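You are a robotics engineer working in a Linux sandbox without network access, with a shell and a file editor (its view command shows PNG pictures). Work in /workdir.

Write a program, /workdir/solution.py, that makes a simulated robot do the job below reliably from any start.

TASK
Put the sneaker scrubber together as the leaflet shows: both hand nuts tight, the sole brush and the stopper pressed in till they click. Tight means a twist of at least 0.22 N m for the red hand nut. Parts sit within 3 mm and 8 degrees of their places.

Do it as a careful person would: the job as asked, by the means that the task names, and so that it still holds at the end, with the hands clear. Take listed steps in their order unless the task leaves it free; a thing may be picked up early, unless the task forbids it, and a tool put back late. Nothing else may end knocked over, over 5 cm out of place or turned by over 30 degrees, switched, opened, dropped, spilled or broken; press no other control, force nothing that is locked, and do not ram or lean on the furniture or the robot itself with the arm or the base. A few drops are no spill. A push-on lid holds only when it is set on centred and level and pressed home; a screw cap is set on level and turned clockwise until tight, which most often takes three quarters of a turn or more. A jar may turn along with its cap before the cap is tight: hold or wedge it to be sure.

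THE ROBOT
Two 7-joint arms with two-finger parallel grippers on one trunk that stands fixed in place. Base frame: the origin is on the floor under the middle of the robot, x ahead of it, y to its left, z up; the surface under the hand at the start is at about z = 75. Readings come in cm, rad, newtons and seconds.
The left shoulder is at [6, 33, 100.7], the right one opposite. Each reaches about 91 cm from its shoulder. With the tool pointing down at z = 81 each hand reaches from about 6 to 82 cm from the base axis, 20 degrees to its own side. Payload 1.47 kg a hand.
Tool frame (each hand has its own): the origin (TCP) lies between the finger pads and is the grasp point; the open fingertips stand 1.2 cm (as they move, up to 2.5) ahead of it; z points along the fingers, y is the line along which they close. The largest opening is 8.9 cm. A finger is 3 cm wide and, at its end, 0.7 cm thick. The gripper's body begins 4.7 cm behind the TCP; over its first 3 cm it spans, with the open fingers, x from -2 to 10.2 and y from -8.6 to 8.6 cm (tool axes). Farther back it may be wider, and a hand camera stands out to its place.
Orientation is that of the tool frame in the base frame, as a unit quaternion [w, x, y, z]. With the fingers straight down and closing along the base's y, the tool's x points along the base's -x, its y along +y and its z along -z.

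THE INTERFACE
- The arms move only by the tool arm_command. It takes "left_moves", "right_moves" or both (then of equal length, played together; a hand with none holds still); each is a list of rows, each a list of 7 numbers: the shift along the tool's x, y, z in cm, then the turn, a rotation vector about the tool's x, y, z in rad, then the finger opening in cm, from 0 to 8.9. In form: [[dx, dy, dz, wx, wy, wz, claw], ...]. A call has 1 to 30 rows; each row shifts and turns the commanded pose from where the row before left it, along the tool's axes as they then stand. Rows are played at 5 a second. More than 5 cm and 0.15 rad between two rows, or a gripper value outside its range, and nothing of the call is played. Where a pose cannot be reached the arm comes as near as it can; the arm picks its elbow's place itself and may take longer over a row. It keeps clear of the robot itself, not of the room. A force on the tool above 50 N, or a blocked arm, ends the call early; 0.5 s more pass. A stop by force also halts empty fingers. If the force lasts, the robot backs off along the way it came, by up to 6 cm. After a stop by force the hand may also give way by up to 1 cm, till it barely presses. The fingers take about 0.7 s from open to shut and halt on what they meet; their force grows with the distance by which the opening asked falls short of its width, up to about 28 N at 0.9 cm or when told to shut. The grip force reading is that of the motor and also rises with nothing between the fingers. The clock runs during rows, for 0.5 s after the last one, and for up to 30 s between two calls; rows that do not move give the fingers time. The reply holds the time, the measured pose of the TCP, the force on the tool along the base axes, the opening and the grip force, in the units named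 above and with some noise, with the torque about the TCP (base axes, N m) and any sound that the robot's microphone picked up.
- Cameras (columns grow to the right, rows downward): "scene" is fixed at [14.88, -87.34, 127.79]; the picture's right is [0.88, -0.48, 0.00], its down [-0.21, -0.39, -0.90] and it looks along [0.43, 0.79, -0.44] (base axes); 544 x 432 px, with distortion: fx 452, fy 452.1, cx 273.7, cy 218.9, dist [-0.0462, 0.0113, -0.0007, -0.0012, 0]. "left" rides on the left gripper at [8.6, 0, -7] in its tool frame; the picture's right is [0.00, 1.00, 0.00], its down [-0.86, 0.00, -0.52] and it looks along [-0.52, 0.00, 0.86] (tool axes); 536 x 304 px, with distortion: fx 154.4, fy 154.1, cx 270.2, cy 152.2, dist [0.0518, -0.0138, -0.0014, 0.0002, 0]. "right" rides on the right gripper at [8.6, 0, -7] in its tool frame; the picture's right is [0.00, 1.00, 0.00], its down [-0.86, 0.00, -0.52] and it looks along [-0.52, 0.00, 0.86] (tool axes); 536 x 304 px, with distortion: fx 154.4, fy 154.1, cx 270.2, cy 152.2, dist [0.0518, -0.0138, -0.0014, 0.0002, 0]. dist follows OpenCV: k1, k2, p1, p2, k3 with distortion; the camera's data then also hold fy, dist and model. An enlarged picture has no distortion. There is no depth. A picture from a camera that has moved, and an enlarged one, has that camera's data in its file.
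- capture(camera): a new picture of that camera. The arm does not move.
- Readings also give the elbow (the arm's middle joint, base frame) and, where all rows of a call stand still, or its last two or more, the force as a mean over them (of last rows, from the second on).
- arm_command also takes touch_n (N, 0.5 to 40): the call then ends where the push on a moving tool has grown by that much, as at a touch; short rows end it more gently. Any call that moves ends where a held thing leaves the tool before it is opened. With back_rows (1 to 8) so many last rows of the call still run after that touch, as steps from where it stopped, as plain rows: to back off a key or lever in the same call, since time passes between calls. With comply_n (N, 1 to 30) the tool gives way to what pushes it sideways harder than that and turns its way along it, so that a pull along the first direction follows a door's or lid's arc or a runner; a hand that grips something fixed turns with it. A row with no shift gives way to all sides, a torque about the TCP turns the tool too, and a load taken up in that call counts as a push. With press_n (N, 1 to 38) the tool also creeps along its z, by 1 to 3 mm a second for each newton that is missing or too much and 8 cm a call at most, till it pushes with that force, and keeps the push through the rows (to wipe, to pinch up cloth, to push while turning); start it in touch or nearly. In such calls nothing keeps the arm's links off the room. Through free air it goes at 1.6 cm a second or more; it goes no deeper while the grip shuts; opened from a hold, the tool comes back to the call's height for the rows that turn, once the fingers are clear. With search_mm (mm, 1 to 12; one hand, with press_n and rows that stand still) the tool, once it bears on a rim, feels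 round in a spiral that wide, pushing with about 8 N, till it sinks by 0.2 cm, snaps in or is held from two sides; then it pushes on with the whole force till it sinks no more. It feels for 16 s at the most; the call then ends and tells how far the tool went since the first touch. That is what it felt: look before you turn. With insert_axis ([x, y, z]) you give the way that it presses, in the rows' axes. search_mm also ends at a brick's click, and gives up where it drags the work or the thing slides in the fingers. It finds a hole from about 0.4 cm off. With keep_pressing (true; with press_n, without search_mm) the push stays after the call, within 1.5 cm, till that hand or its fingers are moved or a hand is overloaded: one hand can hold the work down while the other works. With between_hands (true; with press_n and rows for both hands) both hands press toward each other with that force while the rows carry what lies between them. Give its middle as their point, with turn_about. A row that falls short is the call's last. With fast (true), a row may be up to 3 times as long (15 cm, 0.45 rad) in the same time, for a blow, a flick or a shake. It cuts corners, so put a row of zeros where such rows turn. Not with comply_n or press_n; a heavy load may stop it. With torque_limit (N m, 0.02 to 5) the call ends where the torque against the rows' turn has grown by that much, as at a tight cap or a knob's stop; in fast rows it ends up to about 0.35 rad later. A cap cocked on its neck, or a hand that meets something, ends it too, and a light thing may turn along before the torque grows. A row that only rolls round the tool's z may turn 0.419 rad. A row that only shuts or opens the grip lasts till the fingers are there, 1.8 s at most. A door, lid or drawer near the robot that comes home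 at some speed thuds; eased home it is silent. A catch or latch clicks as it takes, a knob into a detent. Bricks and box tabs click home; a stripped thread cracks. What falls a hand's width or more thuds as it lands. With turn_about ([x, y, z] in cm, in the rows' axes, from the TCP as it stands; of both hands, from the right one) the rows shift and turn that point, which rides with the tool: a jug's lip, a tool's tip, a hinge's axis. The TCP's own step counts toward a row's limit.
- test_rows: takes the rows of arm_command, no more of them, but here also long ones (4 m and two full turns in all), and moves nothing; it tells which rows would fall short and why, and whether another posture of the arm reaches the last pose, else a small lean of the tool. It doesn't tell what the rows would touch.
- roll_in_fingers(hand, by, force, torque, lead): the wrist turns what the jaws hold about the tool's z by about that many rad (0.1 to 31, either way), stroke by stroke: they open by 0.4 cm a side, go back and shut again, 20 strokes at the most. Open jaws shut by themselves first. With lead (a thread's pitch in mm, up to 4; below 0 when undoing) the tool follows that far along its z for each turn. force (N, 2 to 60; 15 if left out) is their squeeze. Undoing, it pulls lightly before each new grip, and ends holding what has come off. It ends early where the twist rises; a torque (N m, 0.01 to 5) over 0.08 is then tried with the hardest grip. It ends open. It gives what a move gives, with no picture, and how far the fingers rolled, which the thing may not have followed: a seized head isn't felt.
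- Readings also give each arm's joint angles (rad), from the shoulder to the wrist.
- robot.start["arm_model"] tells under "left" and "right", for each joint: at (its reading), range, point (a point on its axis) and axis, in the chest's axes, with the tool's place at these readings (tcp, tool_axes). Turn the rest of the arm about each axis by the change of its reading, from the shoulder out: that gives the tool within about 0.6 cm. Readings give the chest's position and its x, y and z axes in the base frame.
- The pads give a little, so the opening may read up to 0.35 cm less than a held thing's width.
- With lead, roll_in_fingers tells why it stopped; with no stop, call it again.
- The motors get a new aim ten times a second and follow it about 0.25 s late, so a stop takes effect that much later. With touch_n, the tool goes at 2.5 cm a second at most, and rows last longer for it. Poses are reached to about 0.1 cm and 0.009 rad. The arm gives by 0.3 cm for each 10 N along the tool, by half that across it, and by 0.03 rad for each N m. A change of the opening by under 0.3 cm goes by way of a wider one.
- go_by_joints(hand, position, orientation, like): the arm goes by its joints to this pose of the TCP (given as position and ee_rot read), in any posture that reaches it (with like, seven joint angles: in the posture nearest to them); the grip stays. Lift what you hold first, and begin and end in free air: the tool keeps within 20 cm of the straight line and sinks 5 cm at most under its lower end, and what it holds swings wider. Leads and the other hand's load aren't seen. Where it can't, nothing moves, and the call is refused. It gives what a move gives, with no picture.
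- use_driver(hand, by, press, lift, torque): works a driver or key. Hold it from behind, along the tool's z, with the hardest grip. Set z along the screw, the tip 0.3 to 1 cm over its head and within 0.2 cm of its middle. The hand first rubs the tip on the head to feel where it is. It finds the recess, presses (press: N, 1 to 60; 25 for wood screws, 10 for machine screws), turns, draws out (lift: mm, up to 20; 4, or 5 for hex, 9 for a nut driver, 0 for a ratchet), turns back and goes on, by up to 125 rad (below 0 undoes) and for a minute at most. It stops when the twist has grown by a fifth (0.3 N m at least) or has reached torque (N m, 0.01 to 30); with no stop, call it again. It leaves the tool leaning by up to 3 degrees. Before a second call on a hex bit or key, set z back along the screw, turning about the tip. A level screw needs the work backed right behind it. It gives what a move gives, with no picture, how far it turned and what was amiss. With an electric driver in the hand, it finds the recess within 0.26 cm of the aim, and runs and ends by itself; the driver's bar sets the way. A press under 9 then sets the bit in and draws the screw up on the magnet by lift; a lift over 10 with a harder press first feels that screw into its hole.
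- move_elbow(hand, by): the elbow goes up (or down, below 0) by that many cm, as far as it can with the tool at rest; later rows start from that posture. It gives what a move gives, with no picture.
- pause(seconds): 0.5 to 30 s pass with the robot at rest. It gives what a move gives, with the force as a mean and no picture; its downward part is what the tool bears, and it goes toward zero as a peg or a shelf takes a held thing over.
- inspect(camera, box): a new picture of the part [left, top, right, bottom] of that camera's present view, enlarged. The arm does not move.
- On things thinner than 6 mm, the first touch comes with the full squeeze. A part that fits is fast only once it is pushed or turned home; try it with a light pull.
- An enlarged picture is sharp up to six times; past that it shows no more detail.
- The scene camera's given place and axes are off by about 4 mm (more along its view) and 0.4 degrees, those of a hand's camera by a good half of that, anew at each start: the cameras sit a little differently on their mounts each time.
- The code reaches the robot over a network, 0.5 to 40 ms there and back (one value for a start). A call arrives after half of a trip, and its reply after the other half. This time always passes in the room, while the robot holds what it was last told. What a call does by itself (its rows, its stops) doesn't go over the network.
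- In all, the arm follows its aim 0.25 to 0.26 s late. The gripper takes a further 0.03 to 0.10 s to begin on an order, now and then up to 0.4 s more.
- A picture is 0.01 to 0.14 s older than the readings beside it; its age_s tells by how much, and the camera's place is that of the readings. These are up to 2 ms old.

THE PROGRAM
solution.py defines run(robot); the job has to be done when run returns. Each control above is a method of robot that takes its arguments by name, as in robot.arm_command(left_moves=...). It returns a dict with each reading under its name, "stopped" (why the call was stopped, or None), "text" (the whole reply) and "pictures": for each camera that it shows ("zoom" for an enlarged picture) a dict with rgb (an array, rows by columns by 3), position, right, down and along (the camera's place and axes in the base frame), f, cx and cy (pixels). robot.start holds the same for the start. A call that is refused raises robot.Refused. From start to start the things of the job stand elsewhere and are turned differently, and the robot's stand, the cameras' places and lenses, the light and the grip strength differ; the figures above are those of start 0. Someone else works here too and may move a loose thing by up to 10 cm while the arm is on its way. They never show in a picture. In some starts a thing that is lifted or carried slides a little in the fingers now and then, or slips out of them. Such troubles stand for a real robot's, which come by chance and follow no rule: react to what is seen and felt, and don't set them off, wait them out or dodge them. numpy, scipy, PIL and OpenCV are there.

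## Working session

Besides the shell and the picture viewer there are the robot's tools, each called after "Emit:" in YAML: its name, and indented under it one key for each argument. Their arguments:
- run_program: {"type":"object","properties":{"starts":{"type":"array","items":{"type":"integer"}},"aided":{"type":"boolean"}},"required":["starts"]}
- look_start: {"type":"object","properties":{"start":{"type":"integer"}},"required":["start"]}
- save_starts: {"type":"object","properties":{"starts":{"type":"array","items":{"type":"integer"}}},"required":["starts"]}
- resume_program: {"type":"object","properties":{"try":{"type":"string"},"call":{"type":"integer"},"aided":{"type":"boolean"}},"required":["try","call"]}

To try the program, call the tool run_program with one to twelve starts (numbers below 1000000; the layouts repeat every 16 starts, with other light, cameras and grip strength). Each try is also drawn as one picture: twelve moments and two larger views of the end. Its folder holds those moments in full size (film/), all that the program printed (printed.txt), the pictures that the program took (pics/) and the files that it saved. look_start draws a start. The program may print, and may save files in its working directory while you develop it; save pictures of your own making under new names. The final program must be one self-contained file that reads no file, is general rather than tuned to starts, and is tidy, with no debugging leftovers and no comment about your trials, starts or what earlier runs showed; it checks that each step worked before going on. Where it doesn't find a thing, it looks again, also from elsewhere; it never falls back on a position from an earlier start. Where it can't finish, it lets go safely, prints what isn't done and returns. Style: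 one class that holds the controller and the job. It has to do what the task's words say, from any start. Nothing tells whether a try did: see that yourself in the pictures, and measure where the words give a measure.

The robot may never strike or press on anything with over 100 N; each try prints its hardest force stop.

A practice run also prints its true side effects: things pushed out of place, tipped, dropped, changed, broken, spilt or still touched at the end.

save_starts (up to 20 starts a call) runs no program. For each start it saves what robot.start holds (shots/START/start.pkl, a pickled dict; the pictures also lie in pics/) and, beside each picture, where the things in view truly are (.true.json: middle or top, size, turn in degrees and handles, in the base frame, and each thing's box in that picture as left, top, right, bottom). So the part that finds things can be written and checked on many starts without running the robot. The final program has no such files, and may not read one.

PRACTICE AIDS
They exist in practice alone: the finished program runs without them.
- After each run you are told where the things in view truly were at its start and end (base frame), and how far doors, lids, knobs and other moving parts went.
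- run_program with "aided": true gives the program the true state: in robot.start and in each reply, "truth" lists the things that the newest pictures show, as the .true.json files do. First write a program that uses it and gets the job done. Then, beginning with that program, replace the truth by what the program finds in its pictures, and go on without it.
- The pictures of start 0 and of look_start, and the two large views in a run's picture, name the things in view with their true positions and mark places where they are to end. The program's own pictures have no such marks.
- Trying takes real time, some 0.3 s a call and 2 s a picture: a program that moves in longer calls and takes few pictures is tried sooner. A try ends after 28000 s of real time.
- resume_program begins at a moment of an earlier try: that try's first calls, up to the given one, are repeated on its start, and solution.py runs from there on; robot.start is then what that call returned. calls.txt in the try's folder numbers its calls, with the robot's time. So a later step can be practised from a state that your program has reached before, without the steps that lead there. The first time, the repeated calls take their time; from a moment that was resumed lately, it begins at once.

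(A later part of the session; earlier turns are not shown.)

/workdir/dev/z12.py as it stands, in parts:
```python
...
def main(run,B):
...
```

Emit:
run_program:
  starts: [72,76,77,78,80,81,82,83,84,85,86,91]

```text
start 72: the program ran to its end; ended at 2232 s after 1502 calls; force stops 0; side effects: none; picture: runs/043_start72/film.png
truly, at the start (base frame, cm): scrubber base middle [54.1, -3.8, 85.0], turned -88.0 degrees; orange splash ring middle [31.8, -15.3, 75.5], turned 128.0 degrees; orange splash ring middle [49.2, 31.6, 75.5], turned 93.0 degrees; black brush middle [47.9, 18.7, 76.6], turned 55.0 degrees; black brush middle [40.3, -40.8, 76.6], turned -113.0 degrees; yellow brush middle [35.4, -24.9, 76.6], turned -99.0 degrees; yellow brush middle [31.9, 31.1, 76.6], turned -67.0 degrees; blue spacer middle [37.3, -0.2, 75.9], turned 103.0 degrees; blue spacer middle [30.2, -39.9, 75.9], turned -106.0 degrees; white brush middle [34.4, 12.5, 76.6], turned 90.0 degrees; white brush middle [54.0, -36.0, 76.6], turned 109.0 degrees; steel clamp ring middle [47.8, -23.4, 75.4], turned 105.0 degrees; steel clamp ring middle [41.6, 34.9, 75.4], turned 92.0 degrees; red hand nut middle [58.9, 15.4, 76.2], turned 121.0 degrees; red hand nut middle [68.2, -33.9, 76.2], turned -23.0 degrees; green sole brush middle [32.5, -7.6, 76.5], turned 91.0 degrees
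truly, at the end (base frame, cm): 
black brush: it is not seen on its spindle
hand nut: it is not seen on its spindle
hand nut: none is in sight
hand nut: none is in sight
hand nut: none is in sight
hand nut: none is in sight
hand nut: none is in sight
hand nut: none is in sight
hand nut: none is in sight
hand nut: none is in sight
hand nut: none is in sight
hand nut: none is in sight
hand nut: none is in sight
hand nut: none is in sight
hand nut: none is in sight
hand nut: none is in sight
Not done: hand nut

start 76: the program ran to its end; ended at 1099 s after 618 calls; force stops 0; side effects: none; picture: runs/043_start76/film.png
truly, at the start (base frame, cm): scrubber base middle [49.6, -6.7, 85.0], turned 96.0 degrees; orange splash ring middle [36.5, -4.3, 75.5], turned -180.0 degrees; orange splash ring middle [55.6, 16.6, 75.5], turned -108.0 degrees; black brush middle [65.1, 32.2, 76.6], turned 44.0 degrees; black brush middle [38.3, -41.4, 76.6], turned 105.0 degrees; yellow brush middle [51.9, -41.8, 76.6], turned 142.0 degrees; yellow brush middle [49.7, 35.4, 76.6], turned -49.0 degrees; blue spacer middle [38.0, 10.6, 75.9], turned 8.0 degrees; blue spacer middle [62.2, -13.4, 75.9], turned 95.0 degrees; white brush middle [28.6, 22.4, 76.6], turned -91.0 degrees; white brush middle [49.4, -30.8, 76.6], turned -89.0 degrees; steel clamp ring middle [63.7, -36.9, 75.4], turned 73.0 degrees; steel clamp ring middle [40.4, 20.7, 75.4], turned -93.0 degrees; red hand nut middle [36.2, -11.5, 76.2], turned 94.0 degrees; red hand nut middle [61.5, 3.0, 76.2], turned -42.0 degrees; green sole brush middle [32.6, 3.2, 76.5], turned -71.0 degrees
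truly, at the end (base frame, cm): scrubber base middle [49.5, -6.7, 85.0], turned 96.0 degrees; orange splash ring middle [50.5, -15.8, 80.9], turned 151.0 degrees; orange splash ring middle [48.5, 2.5, 80.9], turned -143.0 degrees; black brush middle [48.6, 2.5, 83.0], turned 35.0 degrees; black brush middle [50.5, -15.8, 83.0], turned 153.0 degrees; yellow brush middle [50.5, -15.9, 86.1], turned 154.0 degrees; yellow brush middle [48.6, 2.5, 86.2], turned -84.0 degrees; blue spacer middle [48.6, 2.5, 88.7], turned -25.0 degrees; blue spacer middle [50.5, -15.8, 88.6], turned 93.0 degrees; white brush middle [48.6, 2.5, 91.1], turned -146.0 degrees; white brush middle [50.5, -15.8, 91.1], turned -87.0 degrees; steel clamp ring middle [50.6, -15.8, 93.1], turned 94.0 degrees; steel clamp ring middle [48.6, 2.4, 93.1], turned -146.0 degrees; red hand nut middle [50.5, -15.8, 94.7], turned -32.0 degrees; red hand nut middle [48.6, 2.5, 94.7], turned -137.0 degrees; green sole brush middle [48.1, -6.8, 81.5], turned -84.0 degrees
stopper: it is not where it was
black brush: it is not seen on its spindle
The scrubber is assembled.

start 77: the program ran to its end; ended at 1127 s after 639 calls; force stops 0; side effects: none; picture: runs/043_start77/film.png
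truly, at the start (base frame, cm): scrubber base middle [64.5, -5.7, 85.0], turned -94.0 degrees; orange splash ring middle [67.6, -36.9, 75.5], turned 179.0 degrees; orange splash ring middle [77.7, 16.2, 75.5], turned 111.0 degrees; black brush middle [63.6, 21.6, 76.6], turned -45.0 degrees; black brush middle [49.6, -44.4, 76.6], turned 10.0 degrees; yellow brush middle [48.5, -29.9, 76.6], turned -129.0 degrees; yellow brush middle [74.6, 36.1, 76.6], turned 163.0 degrees; blue spacer middle [51.8, -20.4, 75.9], turned -165.0 degrees; blue spacer middle [75.5, -27.3, 75.9], turned -14.0 degrees; white brush middle [48.6, 13.5, 76.6], turned -17.0 degrees; white brush middle [62.9, -28.3, 76.6], turned -109.0 degrees; steel clamp ring middle [70.2, -48.2, 75.4], turned -131.0 degrees; steel clamp ring middle [46.0, 27.4, 75.4], turned 7.0 degrees; red hand nut middle [45.4, 5.3, 76.2], turned 8.0 degrees; red hand nut middle [75.3, -34.7, 76.2], turned 29.0 degrees; green sole brush middle [49.5, -13.7, 76.5], turned -84.0 degrees
truly, at the end (base frame, cm): scrubber base middle [64.5, -5.7, 85.0], turned -94.0 degrees; orange splash ring middle [63.9, -14.9, 80.9], turned -156.0 degrees; orange splash ring middle [65.1, 3.4, 80.9], turned 85.0 degrees; black brush middle [65.2, 3.5, 83.0], turned -96.0 degrees; black brush middle [63.9, -14.9, 83.0], turned 23.0 degrees; yellow brush middle [63.9, -14.9, 86.2], turned -94.0 degrees; yellow brush middle [65.1, 3.5, 86.2], turned 145.0 degrees; blue spacer middle [65.1, 3.5, 88.7], turned -155.0 degrees; blue spacer middle [63.9, -14.9, 88.6], turned 23.0 degrees; white brush middle [65.1, 3.4, 91.1], turned -36.0 degrees; white brush middle [63.9, -14.9, 91.1], turned -97.0 degrees; steel clamp ring middle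 [64.0, -14.9, 93.1], turned -157.0 degrees; steel clamp ring middle [65.1, 3.5, 93.1], turned -35.0 degrees; red hand nut middle [65.1, 3.5, 94.7], turned -84.0 degrees; red hand nut middle [63.9, -14.9, 94.7], turned -52.0 degrees; green sole brush middle [65.9, -5.8, 81.5], turned -94.0 degrees
steel ring: it is not seen on its spindle
The scrubber is assembled.

start 78: the program ran to its end; ended at 1077 s after 604 calls; force stops 0; side effects: none; picture: runs/043_start78/film.png
truly, at the start (base frame, cm): scrubber base middle [66.6, -7.5, 85.0], turned -90.0 degrees; orange splash ring middle [43.1, -15.7, 75.5], turned 62.0 degrees; orange splash ring middle [63.3, 20.6, 75.5], turned -153.0 degrees; black brush middle [52.2, 16.7, 76.6], turned -82.0 degrees; black brush middle [52.6, -19.5, 76.6], turned 90.0 degrees; yellow brush middle [55.0, -38.9, 76.6], turned -32.0 degrees; yellow brush middle [56.7, 33.1, 76.6], turned -139.0 degrees; blue spacer middle [80.8, 17.3, 75.9], turned 21.0 degrees; blue spacer middle [45.0, -39.1, 75.9], turned -31.0 degrees; white brush middle [51.1, 5.0, 76.6], turned 51.0 degrees; white brush middle [70.7, -46.1, 76.6], turned -38.0 degrees; steel clamp ring middle [71.4, -30.4, 75.4], turned 166.0 degrees; steel clamp ring middle [71.6, 18.2, 75.4], turned -40.0 degrees; red hand nut middle [42.0, 4.3, 76.2], turned -28.0 degrees; red hand nut middle [77.8, -16.0, 76.2], turned 126.0 degrees; green sole brush middle [51.8, -8.4, 76.5], turned -96.0 degrees
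truly, at the end (base frame, cm): scrubber base middle [66.6, -7.5, 85.0], turned -90.0 degrees; orange splash ring middle [66.5, -16.7, 80.9], turned 30.0 degrees; orange splash ring middle [66.5, 1.7, 80.9], turned -151.0 degrees; black brush middle [66.5, 1.7, 83.0], turned -91.0 degrees; black brush middle [66.6, -16.7, 83.0], turned 88.0 degrees; yellow brush middle [66.6, -16.8, 86.1], turned -30.0 degrees; yellow brush middle [66.5, 1.7, 86.2], turned -151.0 degrees; blue spacer middle [66.5, 1.6, 88.7], turned -31.0 degrees; blue spacer middle [66.6, -16.7, 88.6], turned 29.0 degrees; white brush middle [66.5, 1.6, 91.1], turned 29.0 degrees; white brush middle [66.6, -16.7, 91.1], turned -31.0 degrees; steel clamp ring middle [66.5, -16.8, 93.1], turned -151.0 degrees; steel clamp ring middle [66.6, 1.7, 93.1], turned -32.0 degrees; red hand nut middle [66.6, 1.7, 94.7], turned -120.0 degrees; red hand nut middle [66.6, -16.7, 94.7], turned 10.0 degrees; green sole brush middle [68.0, -7.5, 81.5], turned -90.0 degrees
sole brush: it is not where it was
The scrubber is assembled.

start 80: the program ran to its end; ended at 1079 s after 625 calls; force stops 0; side effects: none; picture: runs/043_start80/film.png
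truly, at the start (base frame, cm): scrubber base middle [69.9, -5.7, 85.0], turned -95.0 degrees; orange splash ring middle [42.6, -16.0, 75.5], turned 163.0 degrees; orange splash ring middle [76.4, 18.5, 75.5], turned -110.0 degrees; black brush middle [63.4, 21.0, 76.6], turned -91.0 degrees; black brush middle [70.4, -45.1, 76.6], turned -89.0 degrees; yellow brush middle [46.5, -41.5, 76.6], turned 170.0 degrees; yellow brush middle [47.7, 35.5, 76.6], turned -61.0 degrees; blue spacer middle [44.9, -5.6, 75.9], turned -98.0 degrees; blue spacer middle [74.8, -25.4, 75.9], turned -158.0 degrees; white brush middle [47.4, 21.6, 76.6], turned -160.0 degrees; white brush middle [64.6, -32.5, 76.6], turned -94.0 degrees; steel clamp ring middle [47.4, -25.0, 75.4], turned -125.0 degrees; steel clamp ring middle [72.3, 28.8, 75.4], turned -160.0 degrees; red hand nut middle [46.7, 7.2, 76.2], turned 43.0 degrees; red hand nut middle [81.6, -22.0, 76.2], turned 17.0 degrees; green sole brush middle [51.6, -13.7, 76.5], turned -21.0 degrees
truly, at the end (base frame, cm): scrubber base middle [69.9, -5.7, 85.0], turned -95.0 degrees; orange splash ring middle [69.1, -14.9, 80.9], turned 143.0 degrees; orange splash ring middle [70.8, 3.4, 80.9], turned -96.0 degrees; black brush middle [70.8, 3.4, 83.0], turned -96.0 degrees; black brush middle [69.1, -14.9, 83.0], turned -36.0 degrees; yellow brush middle [69.1, -14.9, 86.2], turned -155.0 degrees; yellow brush middle [70.7, 3.4, 86.2], turned -157.0 degrees; blue spacer middle [70.8, 3.4, 88.6], turned -97.0 degrees; blue spacer middle [69.1, -14.9, 88.7], turned -156.0 degrees; white brush middle [70.8, 3.4, 91.1], turned 143.0 degrees; white brush middle [69.1, -14.9, 91.1], turned -98.0 degrees; steel clamp ring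 middle [69.2, -14.8, 93.1], turned -96.0 degrees; steel clamp ring middle [70.8, 3.4, 93.1], turned 143.0 degrees; red hand nut middle [70.8, 3.4, 94.7], turned -59.0 degrees; red hand nut middle [69.1, -14.9, 94.7], turned -79.0 degrees; green sole brush middle [71.3, -5.9, 81.5], turned -95.0 degrees
The scrubber is assembled.

start 81: the program ran to its end; ended at 1073 s after 609 calls; force stops 0; side effects: none; picture: runs/043_start81/film.png
truly, at the start (base frame, cm): scrubber base middle [67.6, -1.1, 85.0], turned -84.0 degrees; orange splash ring middle [54.5, -16.4, 75.5], turned 44.0 degrees; orange splash ring middle [84.0, 19.9, 75.5], turned 64.0 degrees; black brush middle [59.4, 23.1, 76.6], turned -54.0 degrees; black brush middle [51.6, -38.7, 76.6], turned -149.0 degrees; yellow brush middle [48.5, -26.3, 76.6], turned -88.0 degrees; yellow brush middle [58.9, 40.6, 76.6], turned 34.0 degrees; blue spacer middle [55.3, 8.4, 75.9], turned -16.0 degrees; blue spacer middle [78.8, -39.7, 75.9], turned -115.0 degrees; white brush middle [44.6, 21.5, 76.6], turned -150.0 degrees; white brush middle [68.0, -24.8, 76.6], turned -94.0 degrees; steel clamp ring middle [55.1, -5.9, 75.4], turned 44.0 degrees; steel clamp ring middle [85.0, 33.7, 75.4], turned 53.0 degrees; red hand nut middle [49.3, 11.8, 76.2], turned 39.0 degrees; red hand nut middle [72.7, -33.7, 76.2], turned -67.0 degrees; green sole brush middle [45.9, 1.2, 76.5], turned -68.0 degrees
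truly, at the end (base frame, cm): scrubber base middle [67.6, -1.1, 85.0], turned -84.0 degrees; orange splash ring middle [68.5, -10.2, 80.9], turned 34.0 degrees; black brush middle [66.7, 8.1, 83.0], turned -87.0 degrees; black brush middle [68.5, -10.2, 83.0], turned -87.0 degrees; yellow brush middle [68.5, -10.2, 86.2], turned -86.0 degrees; yellow brush middle [66.7, 8.1, 86.2], turned -25.0 degrees; blue spacer middle [66.7, 8.1, 88.6], turned -26.0 degrees; blue spacer middle [68.5, -10.2, 88.7], turned -86.0 degrees; white brush middle [66.7, 8.1, 91.1], turned -147.0 degrees; white brush middle [68.5, -10.2, 91.1], turned -84.0 degrees; steel clamp ring middle [68.5, -10.2, 93.1], turned 34.0 degrees; steel clamp ring middle [66.8, 8.1, 93.1], turned 35.0 degrees; red hand nut middle [66.7, 8.1, 94.7], turned -62.0 degrees; red hand nut middle [68.5, -10.2, 94.7], turned -130.0 degrees; green sole brush middle [69.0, -0.9, 81.5], turned -84.0 degrees; grey drain stopper middle [62.9, -1.5, 81.3], turned -72.0 degrees
The scrubber is assembled.

start 82: the program ran to its end; ended at 1218 s after 680 calls; force stops 0; side effects: none; picture: runs/043_start82/film.png
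truly, at the start (base frame, cm): scrubber base middle [66.3, -7.2, 85.0], turned -93.0 degrees; orange splash ring middle [54.7, 7.6, 75.5], turned -103.0 degrees; orange splash ring middle [59.3, 38.8, 75.5], turned -178.0 degrees; black brush middle [59.4, 22.5, 76.6], turned -111.0 degrees; black brush middle [55.1, -29.3, 76.6], turned 11.0 degrees; yellow brush middle [39.0, -16.1, 76.6], turned 96.0 degrees; yellow brush middle [45.7, 41.1, 76.6], turned 79.0 degrees; blue spacer middle [37.1, 19.6, 75.9], turned -134.0 degrees; blue spacer middle [73.1, -29.1, 75.9], turned -45.0 degrees; white brush middle [45.9, 22.3, 76.6], turned -80.0 degrees; white brush middle [42.5, -38.0, 76.6], turned -11.0 degrees; steel clamp ring middle [50.1, -5.9, 75.4], turned -24.0 degrees; steel clamp ring middle [72.0, 32.5, 75.4], turned 121.0 degrees; red hand nut middle [41.5, 30.7, 76.2], turned -6.0 degrees; red hand nut middle [55.0, -19.3, 76.2], turned -105.0 degrees; green sole brush middle [42.4, 5.8, 76.5], turned 68.0 degrees
truly, at the end (base frame, cm): scrubber base middle [66.3, -7.2, 85.0], turned -93.0 degrees; orange splash ring middle [65.9, -16.4, 80.9], turned -155.0 degrees; orange splash ring middle [66.7, 2.0, 80.9], turned 86.0 degrees; black brush middle [66.7, 1.9, 83.0], turned -154.0 degrees; black brush middle [65.9, -16.4, 83.0], turned 26.0 degrees; yellow brush middle [65.9, -16.4, 86.2], turned 86.0 degrees; yellow brush middle [66.8, 2.0, 86.2], turned 25.0 degrees; blue spacer middle [66.7, 2.0, 88.6], turned -155.0 degrees; blue spacer middle [65.8, -16.4, 88.6], turned -33.0 degrees; white brush middle [66.7, 2.0, 91.1], turned -96.0 degrees; white brush middle [65.9, -16.4, 91.1], turned 25.0 degrees; steel clamp ring middle [65.9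, -16.4, 93.1], turned -35.0 degrees; steel clamp ring middle [66.8, 2.0, 93.1], turned 85.0 degrees; red hand nut middle [66.7, 2.0, 94.7], turned -142.0 degrees; red hand nut middle [65.8, -16.4, 94.7], turned 144.0 degrees; green sole brush middle [67.7, -7.3, 81.5], turned 87.0 degrees
orange ring: it is not seen on its spindle
yellow brush: it is not seen on its spindle
The scrubber is assembled.

start 83: the program ran to its end; ended at 1055 s after 597 calls; force stops 0; side effects: none; picture: runs/043_start83/film.png
truly, at the start (base frame, cm): scrubber base middle [64.4, -3.0, 85.0], turned -94.0 degrees; orange splash ring middle [49.6, 7.5, 75.5], turned -84.0 degrees; orange splash ring middle [76.2, 17.4, 75.5], turned 132.0 degrees; black brush middle [62.6, 20.8, 76.6], turned 6.0 degrees; black brush middle [56.2, -45.0, 76.6], turned 90.0 degrees; yellow brush middle [46.8, -30.8, 76.6], turned -66.0 degrees; yellow brush middle [53.0, 33.4, 76.6], turned -130.0 degrees; blue spacer middle [64.6, 32.0, 75.9], turned -173.0 degrees; blue spacer middle [65.5, -42.7, 75.9], turned 36.0 degrees; white brush middle [49.7, 16.3, 76.6], turned -84.0 degrees; white brush middle [66.4, -27.0, 76.6], turned -123.0 degrees; steel clamp ring middle [52.8, -1.1, 75.4], turned 159.0 degrees; steel clamp ring middle [84.2, 24.8, 75.4], turned 149.0 degrees; red hand nut middle [42.0, 17.7, 76.2], turned -169.0 degrees; red hand nut middle [79.6, -44.9, 76.2], turned -31.0 degrees; green sole brush middle [49.1, -15.9, 76.5], turned -17.0 degrees
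truly, at the end (base frame, cm): scrubber base middle [64.3, -3.0, 85.0], turned -94.0 degrees; orange splash ring middle [63.7, -12.2, 80.9], turned -96.0 degrees; orange splash ring middle [65.0, 6.2, 80.9], turned 89.0 degrees; black brush middle [65.0, 6.1, 83.0], turned -36.0 degrees; black brush middle [63.7, -12.2, 83.0], turned 144.0 degrees; yellow brush middle [63.7, -12.2, 86.2], turned -36.0 degrees; yellow brush middle [65.0, 6.1, 86.2], turned -155.0 degrees; blue spacer middle [65.0, 6.2, 88.6], turned 143.0 degrees; blue spacer middle [63.7, -12.2, 88.6], turned 84.0 degrees; white brush middle [65.0, 6.1, 91.1], turned -97.0 degrees; white brush middle [63.7, -12.2, 91.1], turned -97.0 degrees; steel clamp ring middle [63.7, -12.2, 93.1], turned 143.0 degrees; steel clamp ring middle [64.9, 6.2, 93.1], turned 143.0 degrees; red hand nut middle [65.0, 6.1, 94.7], turned 85.0 degrees; red hand nut middle [63.7, -12.2, 94.7], turned -111.0 degrees; green sole brush middle [65.7, -3.1, 81.5], turned -94.0 degrees
The scrubber is assembled.

start 84: the program ran to its end; ended at 1055 s after 582 calls; force stops 0; side effects: none; picture: runs/043_start84/film.png
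truly, at the start (base frame, cm): scrubber base middle [55.0, 1.1, 85.0], turned -98.0 degrees; orange splash ring middle [31.8, -13.3, 75.5], turned 0.0 degrees; orange splash ring middle [60.3, 22.4, 75.5], turned -173.0 degrees; black brush middle [52.7, 33.7, 76.6], turned -28.0 degrees; black brush middle [46.0, -34.5, 76.6], turned -113.0 degrees; yellow brush middle [62.5, -23.6, 76.6], turned 96.0 degrees; yellow brush middle [79.3, 25.8, 76.6], turned -76.0 degrees; blue spacer middle [67.9, -0.4, 75.9], turned 148.0 degrees; blue spacer middle [60.4, -44.1, 75.9], turned 25.0 degrees; white brush middle [32.9, 27.8, 76.6], turned 16.0 degrees; white brush middle [50.1, -23.3, 76.6], turned -107.0 degrees; steel clamp ring middle [39.6, -20.6, 75.4], turned -2.0 degrees; steel clamp ring middle [36.2, 16.9, 75.4], turned 97.0 degrees; red hand nut middle [42.7, 11.9, 76.2], turned -157.0 degrees; red hand nut middle [70.3, -34.6, 76.2], turned 62.0 degrees; green sole brush middle [38.8, 3.4, 76.5], turned -41.0 degrees
truly, at the end (base frame, cm): scrubber base middle [55.0, 1.1, 85.0], turned -98.0 degrees; orange splash ring middle [53.6, -8.0, 80.9], turned 21.0 degrees; orange splash ring middle [56.3, 10.2, 80.9], turned 143.0 degrees; black brush middle [56.3, 10.3, 83.0], turned -40.0 degrees; black brush middle [53.7, -8.0, 83.0], turned -102.0 degrees; yellow brush middle [53.6, -7.9, 86.2], turned 140.0 degrees; yellow brush middle [56.4, 10.2, 86.2], turned -160.0 degrees; blue spacer middle [56.3, 10.2, 88.6], turned -160.0 degrees; blue spacer middle [53.7, -8.0, 88.6], turned 79.0 degrees; white brush middle [56.3, 10.3, 91.1], turned -42.0 degrees; white brush middle [53.6, -8.0, 91.1], turned -99.0 degrees; steel clamp ring middle [53.7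, -8.0, 93.1], turned 20.0 degrees; steel clamp ring middle [56.3, 10.3, 93.1], turned 77.0 degrees; red hand nut middle [56.3, 10.2, 94.7], turned 105.0 degrees; red hand nut middle [53.6, -8.0, 94.7], turned -13.0 degrees; green sole brush middle [56.4, 0.9, 81.5], turned -98.0 degrees
hand nut: it is not where it was
The scrubber is assembled.

start 85: the program ran to its end; ended at 1871 s after 1131 calls; force stops 0; side effects: scrub stiff on the floor; picture: runs/043_start85/film.png
truly, at the start (base frame, cm): scrubber base middle [59.8, -6.3, 85.0], turned -90.0 degrees; orange splash ring middle [37.8, -13.3, 75.5], turned -159.0 degrees; orange splash ring middle [71.5, 21.7, 75.5], turned -158.0 degrees; black brush middle [60.9, 21.5, 76.6], turned -80.0 degrees; black brush middle [44.6, -44.1, 76.6], turned -5.0 degrees; yellow brush middle [43.5, -23.2, 76.6], turned -76.0 degrees; yellow brush middle [44.7, 34.3, 76.6], turned 173.0 degrees; blue spacer middle [48.5, 14.1, 75.9], turned 56.0 degrees; blue spacer middle [62.7, -45.3, 75.9], turned -90.0 degrees; white brush middle [39.3, 13.6, 76.6], turned -25.0 degrees; white brush middle [55.4, -31.4, 76.6], turned -114.0 degrees; steel clamp ring middle [64.1, -39.0, 75.4], turned -4.0 degrees; steel clamp ring middle [69.6, 11.9, 75.4], turned 86.0 degrees; red hand nut middle [42.0, -6.7, 76.2], turned -5.0 degrees; red hand nut middle [65.9, -29.5, 76.2], turned 72.0 degrees; green sole brush middle [41.3, 0.3, 76.5], turned -71.0 degrees
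truly, at the end (base frame, cm): scrubber base middle [59.8, -6.3, 85.0], turned -90.0 degrees; orange splash ring middle [59.8, -15.4, 80.9], turned -90.0 degrees; orange splash ring middle [59.7, 2.9, 80.9], turned 150.0 degrees; black brush middle [59.7, -15.5, 83.0], turned -90.0 degrees; black brush middle [66.5, -44.3, 1.6], turned -152.0 degrees; yellow brush middle [43.5, -23.2, 76.6], turned -76.0 degrees; yellow brush middle [44.7, 34.3, 76.6], turned 173.0 degrees; blue spacer middle [48.5, 14.1, 75.9], turned 56.0 degrees; blue spacer middle [62.7, -45.3, 75.9], turned -90.0 degrees; white brush middle [39.3, 13.6, 76.6], turned -25.0 degrees; white brush middle [55.4, -31.4, 76.6], turned -114.0 degrees; steel clamp ring middle [64.1, -39.0, 75.4], turned -4.0 degrees; steel clamp ring middle [69.6, 11.9, 75.4], turned 86.0 degrees; red hand nut middle [42.0, -6.7, 76.2], turned -5.0 degrees; red hand nut middle [65.9, -29.5, 76.2], turned 72.0 degrees; green sole brush middle [61.2, -6.3, 81.5], turned 90.0 degrees
black brush: it is not seen on its spindle
black brush: none is in sight
black brush: none is in sight
black brush: none is in sight
black brush: none is in sight
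black brush: none is in sight
black brush: none is in sight
black brush: none is in sight
black brush: none is in sight
black brush: none is in sight
black brush: none is in sight
black brush: none is in sight
black brush: none is in sight
black brush: none is in sight
black brush: none is in sight
Not done: black brush, yellow brush, yellow brush, blue spacer, blue spacer, white brush, white brush, steel ring, steel ring, hand nut, hand nut

start 86: the program ran to its end; ended at 1041 s after 563 calls; force stops 0; side effects: none; picture: runs/043_start86/film.png
truly, at the start (base frame, cm): scrubber base middle [51.1, -5.8, 85.0], turned -89.0 degrees; orange splash ring middle [27.3, -19.3, 75.5], turned 168.0 degrees; orange splash ring middle [57.8, 32.1, 75.5], turned 110.0 degrees; black brush middle [48.6, 16.8, 76.6], turned -65.0 degrees; black brush middle [56.9, -43.3, 76.6], turned -46.0 degrees; yellow brush middle [33.8, -30.4, 76.6], turned -97.0 degrees; yellow brush middle [36.2, 29.4, 76.6], turned -152.0 degrees; blue spacer middle [37.1, -18.5, 75.9], turned -96.0 degrees; blue spacer middle [56.2, -25.5, 75.9], turned 42.0 degrees; white brush middle [37.1, 17.8, 76.6], turned -82.0 degrees; white brush middle [45.2, -30.4, 76.6], turned -99.0 degrees; steel clamp ring middle [33.9, 6.1, 75.4], turned -161.0 degrees; steel clamp ring middle [58.5, 15.8, 75.4], turned -116.0 degrees; red hand nut middle [64.8, 23.5, 76.2], turned -146.0 degrees; red hand nut middle [41.3, -43.4, 76.2], turned 75.0 degrees; green sole brush middle [35.8, -11.0, 76.5], turned 102.0 degrees
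truly, at the end (base frame, cm): scrubber base middle [51.1, -5.8, 85.0], turned -89.0 degrees; orange splash ring middle [51.2, -15.0, 80.9], turned -149.0 degrees; orange splash ring middle [51.0, 3.4, 80.9], turned 90.0 degrees; black brush middle [51.0, 3.4, 83.0], turned -91.0 degrees; black brush middle [51.3, -15.0, 83.0], turned -30.0 degrees; yellow brush middle [51.3, -15.0, 86.2], turned -90.0 degrees; yellow brush middle [51.0, 3.4, 86.2], turned 149.0 degrees; blue spacer middle [51.0, 3.4, 88.6], turned -32.0 degrees; blue spacer middle [51.2, -15.0, 88.7], turned 90.0 degrees; white brush middle [50.9, 3.4, 91.1], turned -96.0 degrees; white brush middle [51.3, -15.0, 91.1], turned -90.0 degrees; steel clamp ring middle [51.3, -15.0, 93.1], turned 150.0 degrees; steel clamp ring middle [51.0, 3.4, 93.1], turned -153.0 degrees; red hand nut middle [50.9, 3.4, 94.7], turned 83.0 degrees; red hand nut middle [51.2, -15.0, 94.7], turned 12.0 degrees; green sole brush middle [52.5, -5.8, 81.5], turned -89.0 degrees
The scrubber is assembled.

start 91: the program ran to its end; ended at 1144 s after 653 calls; force stops 0; side effects: none; picture: runs/043_start91/film.png
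truly, at the start (base frame, cm): scrubber base middle [66.0, -1.0, 85.0], turned -90.0 degrees; orange splash ring middle [46.1, -7.9, 75.5], turned 25.0 degrees; orange splash ring middle [82.4, 31.2, 75.5], turned 77.0 degrees; black brush middle [72.9, 21.4, 76.6], turned -98.0 degrees; black brush middle [75.7, -34.0, 76.6], turned 180.0 degrees; yellow brush middle [48.8, -23.6, 76.6], turned -87.0 degrees; yellow brush middle [53.8, 42.6, 76.6], turned 119.0 degrees; blue spacer middle [49.1, 9.3, 75.9], turned 41.0 degrees; blue spacer middle [76.3, -0.1, 75.9], turned -77.0 degrees; white brush middle [45.2, 18.5, 76.6], turned -106.0 degrees; white brush middle [62.4, -28.3, 76.6], turned -131.0 degrees; steel clamp ring middle [55.0, -3.0, 75.4], turned 84.0 degrees; steel clamp ring middle [63.9, 37.4, 75.4], turned -176.0 degrees; red hand nut middle [55.6, -14.6, 76.2], turned 73.0 degrees; red hand nut middle [77.8, -16.1, 76.2], turned -133.0 degrees; green sole brush middle [44.9, 0.8, 76.5], turned -1.0 degrees
truly, at the end (base frame, cm): scrubber base middle [66.0, -1.0, 85.0], turned -90.0 degrees; orange splash ring middle [66.0, -10.2, 80.9], turned 28.0 degrees; orange splash ring middle [66.0, 8.2, 80.9], turned 29.0 degrees; black brush middle [66.0, 8.2, 83.0], turned -151.0 degrees; black brush middle [66.0, -10.2, 83.0], turned -152.0 degrees; yellow brush middle [66.0, -10.2, 86.2], turned -90.0 degrees; yellow brush middle [66.0, 8.2, 86.2], turned 89.0 degrees; blue spacer middle [66.0, 8.2, 88.7], turned 29.0 degrees; blue spacer middle [66.0, -10.2, 88.7], turned -91.0 degrees; white brush middle [66.0, 8.2, 91.1], turned -152.0 degrees; white brush middle [66.0, -10.2, 91.1], turned -91.0 degrees; steel clamp ring middle [66.1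, -10.2, 93.1], turned 88.0 degrees; steel clamp ring middle [66.0, 8.1, 93.1], turned 148.0 degrees; red hand nut middle [66.0, 8.2, 94.7], turned 17.0 degrees; red hand nut middle [66.0, -10.2, 94.7], turned 135.0 degrees; green sole brush middle [67.4, -1.0, 81.5], turned -90.0 degrees
yellow brush: it is not seen on its spindle
The scrubber is assembled.
```

View /workdir/runs/043_start72/film.png

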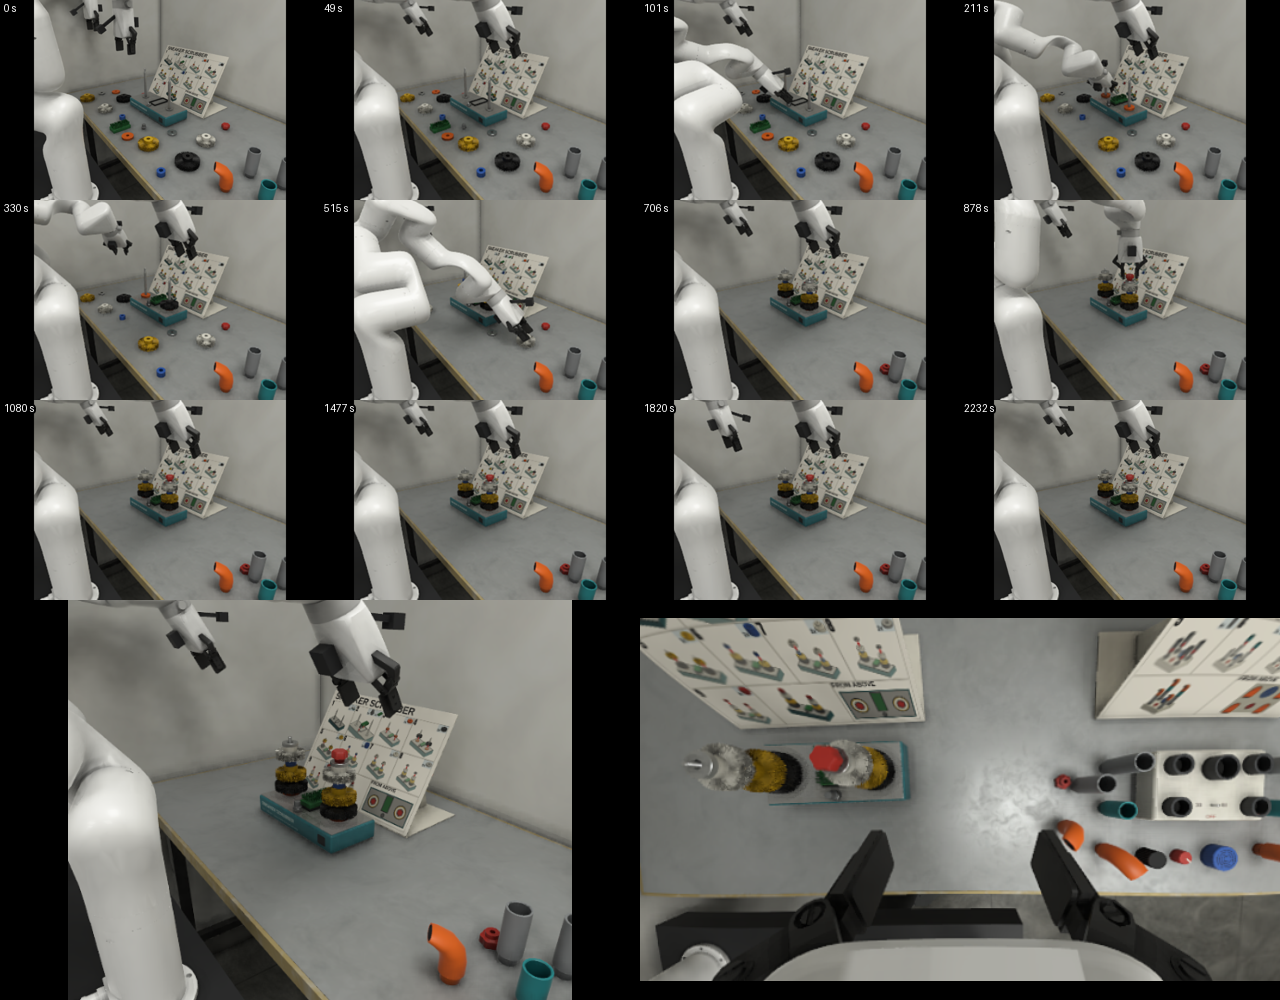

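```bash
cd /workdir; ls runs/043_start72 runs/043_start72/film; ls runs/043_start72/pics | wc -l; ls runs/043_start72/pics | grep png | sed -n 70,130p | tr '\n' ' '; cat dev/pics.py; cat dev/z12.py
```

```text
runs/043_start72:
calls.txt
film
film.png
pics
printed.txt
solution.py

runs/043_start72/film:
00_0s.png
01_49s.png
02_101s.png
03_211s.png
04_330s.png
05_515s.png
06_706s.png
07_878s.png
08_1080s.png
09_1477s.png
10_1820s.png
11_2232s.png
890
1120_zoom.png 1123_zoom.png 1126_zoom.png 1129_zoom.png 112_zoom.png 1132_zoom.png 1133_zoom.png 1136_zoom.png 1139_zoom.png 1142_zoom.png 1146_zoom.png 1149_zoom.png 1152_zoom.png 1155_zoom.png 1158_zoom.png 1161_zoom.png 1164_zoom.png 1167_zoom.png 1170_zoom.png 1173_zoom.png 1176_zoom.png 1179_zoom.png 1181_zoom.png 1183_zoom.png 1186_zoom.png 1189_zoom.png 1192_zoom.png 1195_zoom.png 1198_zoom.png 1199_zoom.png 119_zoom.png 1202_zoom.png 1205_zoom.png 1209_zoom.png 1212_zoom.png 1215_zoom.png 1218_zoom.png 1221_zoom.png 1224_zoom.png 1227_zoom.png 1230_zoom.png 1233_zoom.png 1236_zoom.png 1239_zoom.png 1242_zoom.png 1245_zoom.png 1247_zoom.png 1249_zoom.png 1252_zoom.png 1255_zoom.png 1258_zoom.png 1261_zoom.png 1264_zoom.png 1265_zoom.png 1268_zoom.png 1271_zoom.png 1274_zoom.png 1278_zoom.png 1281_zoom.png 1284_zoom.png 1287_zoom.png """views from a final-build run's pics folder"""
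import cv2,numpy as np,glob,json,sys
def index(d):
    calls=[int(l.split()[0]) for l in open(d+'/calls.txt') if 'inspect' in l]
    F=sorted(glob.glob(d+'/pics/*zoom.png'),key=lambda f:int(f.split('/')[-1].split('_')[0])); assert len(F)==len(calls)
    return dict(zip(calls,F))
def meta(f): return json.load(open(f[:-3]+'json'))
def aim(f,z=75):
    j=meta(f);im=cv2.imread(f);h,w=im.shape[:2]
    r=np.array(j['along'])+np.array(j['right'])*(w/2-j['cx'])/j['f']+np.array(j['down'])*(h/2-j['cy'])/j['f']
    return np.array(j['position'])+r*(z-j['position'][2])/r[2]
if __name__=='__main__':
    d='runs/'+sys.argv[1];m=index(d)
    if len(sys.argv)==2: print(' | '.join(f"{c} {aim(f)[0]:.0f},{aim(f)[1]:.0f} z{meta(f)['position'][2]:.0f} f{meta(f)['f']:.0f}" for c,f in m.items()))
    else:
        cols,sc=int(sys.argv[2]),float(sys.argv[3]);ims=[]
        for c in map(int,sys.argv[4:]):
            im=cv2.resize(cv2.imread(m[c]),(int(536*sc),int(304*sc)));cv2.putText(im,str(c),(4,16),0,.5,(0,255,255),2);ims.append(im)
        while len(ims)%cols: ims.append(ims[0]*0)
        cv2.imwrite('m1.png',np.vstack([np.hstack(ims[i:i+cols]) for i in range(0,len(ims),cols)]))
import json,glob,sys,numpy as np,cv2
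B={48:(69.9,-5.7,-95),49:(67.6,-1.1,-84),50:(66.3,-7.2,-93),51:(64.4,-3,-94),52:(55,1.1,-98),53:(59.8,-6.3,-90),54:(51.1,-5.8,-89),55:(48.5,-9.2,-88),56:(54.1,-3.8,-88),57:(61,-6,-90),60:(49.5,-6.7,96),61:(64.5,-5.7,-94)}
def crop(f,P,r):
    c=json.load(open(f)); A=np.array([c['right'],c['down'],c['along']]); d=A@(P-np.array(c['position']))
    im=cv2.imread(f[:-4]+'png'); F=c.get('f') or c['fx']; u,v=F*d[:2]/d[2]+[c['cx'],c['cy']]; h=F*r/d[2]
    if d[2]<0 or not(h*.4<u<im.shape[1]-h*.4 and h*.4<v<im.shape[0]-h*.4): return None
    return cv2.resize(cv2.getRectSubPix(im,(int(2*h),int(2*h)),(float(u),float(v))),(300,300),interpolation=cv2.INTER_CUBIC)
def main(run,B):
  ims=[]
  for s,(x,y,a) in B.items():
    a=np.radians(a);P=np.array([x+4.7*np.sin(a),y-4.7*np.cos(a),81.5])
    for f in sorted(glob.glob(f'runs/{run}_start{s}/pics/*zoom.json'))[::-1]:
        im=crop(f,P,4.5)
        if im is not None and int(f.split('/')[-1][:3])<150: cv2.putText(im,f'{s} '+f.split('/')[-1][:3],(4,16),0,.55,(0,255,255),2);ims.append(im);break
  while len(ims)%4: ims.append(ims[0]*0)
  cv2.imwrite('m1.png',np.vstack([np.hstack(ims[i:i+4]) for i in range(0,len(ims),4)]))
if __name__=='__main__': main('030',B)
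```

View /workdir/runs/043_start85/film.png

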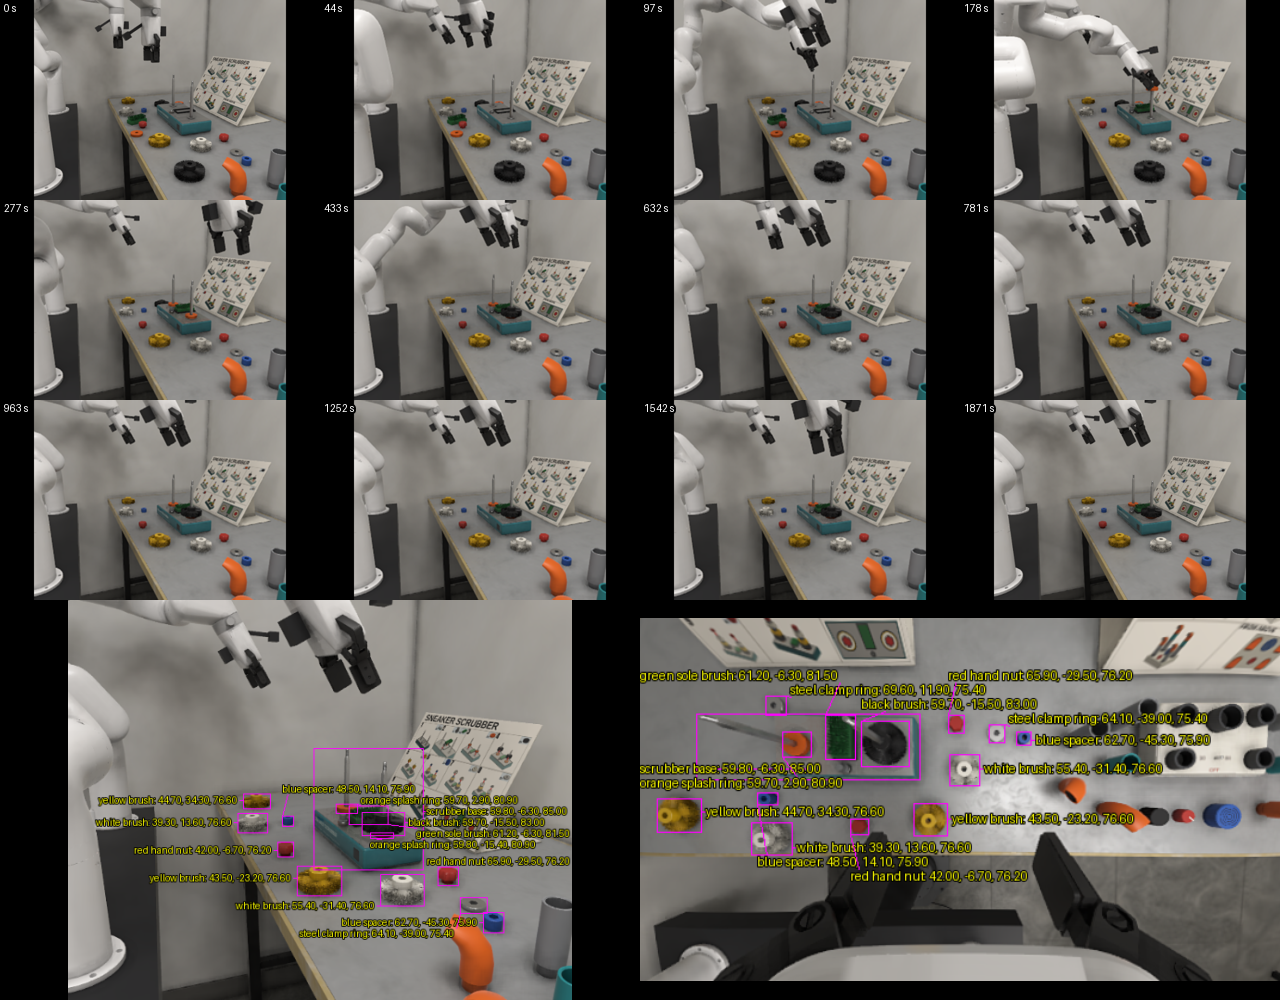

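```bash
cd /workdir && python3 -c "
from dev import z12
z12.main('043',{76:(49.5,-6.7,96),77:(64.5,-5.7,-94),78:(66.6,-7.5,-90),80:(69.9,-5.7,-95),81:(67.6,-1.1,-84),82:(66.3,-7.2,-93),83:(64.4,-3,-94),84:(55,1.1,-98),86:(51.1,-5.8,-89),91:(66,-1,-90)})"; python3 -m dev.pics 043_start72 | cut -c1-3500; sed -n 1,3p runs/043_start85/calls.txt | cut -c1-300
```

```text
5 58,30 z117 f412 | 7 75,30 z117 f412 | 9 40,30 z117 f412 | 12 58,-40 z117 f412 | 14 40,-40 z117 f412 | 16 40,-3 z117 f412 | 18 58,-3 z117 f412 | 20 75,-3 z117 f412 | 22 75,-40 z117 f412 | 24 55,-4 z111 f430 | 26 55,-3 z114 f479 | 28 54,-3 z118 f501 | 30 55,-4 z111 f421 | 34 55,-3 z111 f430 | 36 55,-4 z114 f477 | 38 54,-3 z118 f499 | 40 55,-3 z111 f419 | 45 41,-13 z113 f930 | 49 41,-13 z94 f930 | 55 50,-4 z97 f846 | 62 55,-1 z120 f563 | 65 32,-7 z110 f605 | 69 31,-7 z92 f418 | 75 61,-4 z95 f315 | 83 54,-1 z120 f566 | 86 32,-15 z111 f815 | 90 32,-15 z93 f694 | 96 55,-13 z110 f533 | 103 55,-13 z113 f930 | 106 55,-1 z120 f564 | 109 49,32 z111 f816 | 113 49,32 z93 f687 | 119 54,5 z110 f523 | 126 54,6 z113 f930 | 129 54,-1 z120 f565 | 132 40,-41 z113 f641 | 136 40,-41 z95 f468 | 143 55,-13 z112 f865 | 145 55,-13 z116 f930 | 147 55,-13 z120 f930 | 150 54,-1 z120 f562 | 152 40,-41 z117 f412 | 156 41,-40 z113 f648 | 160 40,-40 z94 f469 | 170 54,-1 z120 f564 | 172 36,-11 z117 f412 | 176 37,-10 z113 f640 | 180 37,-10 z95 f468 | 186 55,-12 z112 f358 | 196 55,-13 z113 f867 | 199 54,-1 z120 f565 | 202 48,19 z113 f638 | 206 48,19 z95 f466 | 212 54,5 z112 f352 | 219 54,5 z112 f861 | 222 55,-1 z120 f566 | 225 36,-25 z113 f665 | 229 36,-25 z95 f497 | 235 55,-13 z112 f379 | 242 55,-13 z113 f821 | 245 55,-1 z120 f563 | 248 32,31 z113 f662 | 252 32,31 z95 f486 | 258 54,5 z112 f373 | 265 54,6 z112 f812 | 268 55,-1 z120 f565 | 271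 30,-40 z112 f930 | 275 30,-40 z93 f930 | 281 55,-13 z110 f701 | 291 55,-13 z112 f930 | 294 55,-1 z120 f563 | 297 38,-0 z111 f930 | 301 38,-0 z93 f906 | 307 53,5 z110 f684 | 314 54,5 z112 f930 | 317 55,-1 z120 f564 | 320 54,-36 z113 f690 | 324 54,-36 z95 f523 | 330 55,-13 z112 f400 | 337 55,-13 z113 f702 | 340 54,-1 z120 f563 | 343 35,13 z113 f685 | 347 35,13 z95 f515 | 353 54,5 z112 f394 | 360 54,6 z112 f698 | 363 55,-1 z120 f562 | 366 48,-23 z111 f881 | 370 48,-23 z93 f796 | 376 54,-13 z110 f613 | 383 54,-12 z113 f930 | 386 54,-1 z120 f565 | 389 42,35 z111 f875 | 393 42,35 z93 f788 | 399 54,5 z110 f607 | 406 54,6 z113 f932 | 409 55,-1 z120 f565 | 412 68,-34 z112 f894 | 416 68,-34 z93 f823 | 423 55,-12 z112 f932 | 425 55,-12 z116 f932 | 427 54,-12 z120 f930 | 430 54,-1 z120 f564 | 432 68,-34 z117 f412 | 435 63,-42 z117 f412 | 438 76,-42 z117 f412 | 441 63,-18 z117 f412 | 444 76,-18 z117 f412 | 447 50,-42 z117 f412 | 450 50,-18 z117 f412 | 453 89,-42 z119 f412 | 456 63,6 z117 f412 | 459 89,-18 z119 f412 | 462 76,6 z117 f412 | 465 50,6 z117 f412 | 468 89,6 z119 f412 | 471 63,26 z117 f412 | 474 76,26 z117 f412 | 477 36,-42 z117 f412 | 480 36,-18 z117 f412 | 483 50,26 z117 f412 | 486 89,26 z119 f412 | 489 36,6 z117 f412 | 492 36,26 z117 f412 | 496 59,15 z112 f891 | 500 59,15 z93 f800 | 506 54,-13 z110 f604 | 513 54,-13 z113 f930 | 600 54,-1 z120 f565 | 602 59,15 z117 f412 | 605 63,6 z117 f412 | 608 63,26 z117 f412 | 611 50,6 z117 f412 | 614 50,26 z117 f412 | 617 63,-18 z117 f412 | 618 48,-8 z117 f932 | 621 76,6 z117 f412 | 624 76,26 z117 f412 | 627 50,-18 z117 f412 | 630 36,6 z117 f412 | 633 36,26 z117 f412 | 636 76,-18 z117 f412 | 639 36,-18 z117 f412 | 642 63,-42 z117 f412 | 645 89,6 z119 f412 | 648 89,26 z119 f412 | 651 50,-42 z117 f412 | 654 76,-42 z117 f412 | 657 89,-18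 z119 f412 | 660 36,-42 z117 f412 | 663 89,-42 z119 f412 | 665 55,-1 z120 f563 | 667 59,15 z117 f412 | 670 63,6 z117 f412 | 673 63,26 z117 f412 | 676 50,6 z117 f412 | 679 50,26 z117 f412 | 682 63,-18 z117 f412 | 683 48,-8 z117 f934 | 686 76,6 z117 f412 | 689 76,26 z
1 1.3 s arm_command
2 2.2 s arm_command
3 6.0 s go_by_joints
```

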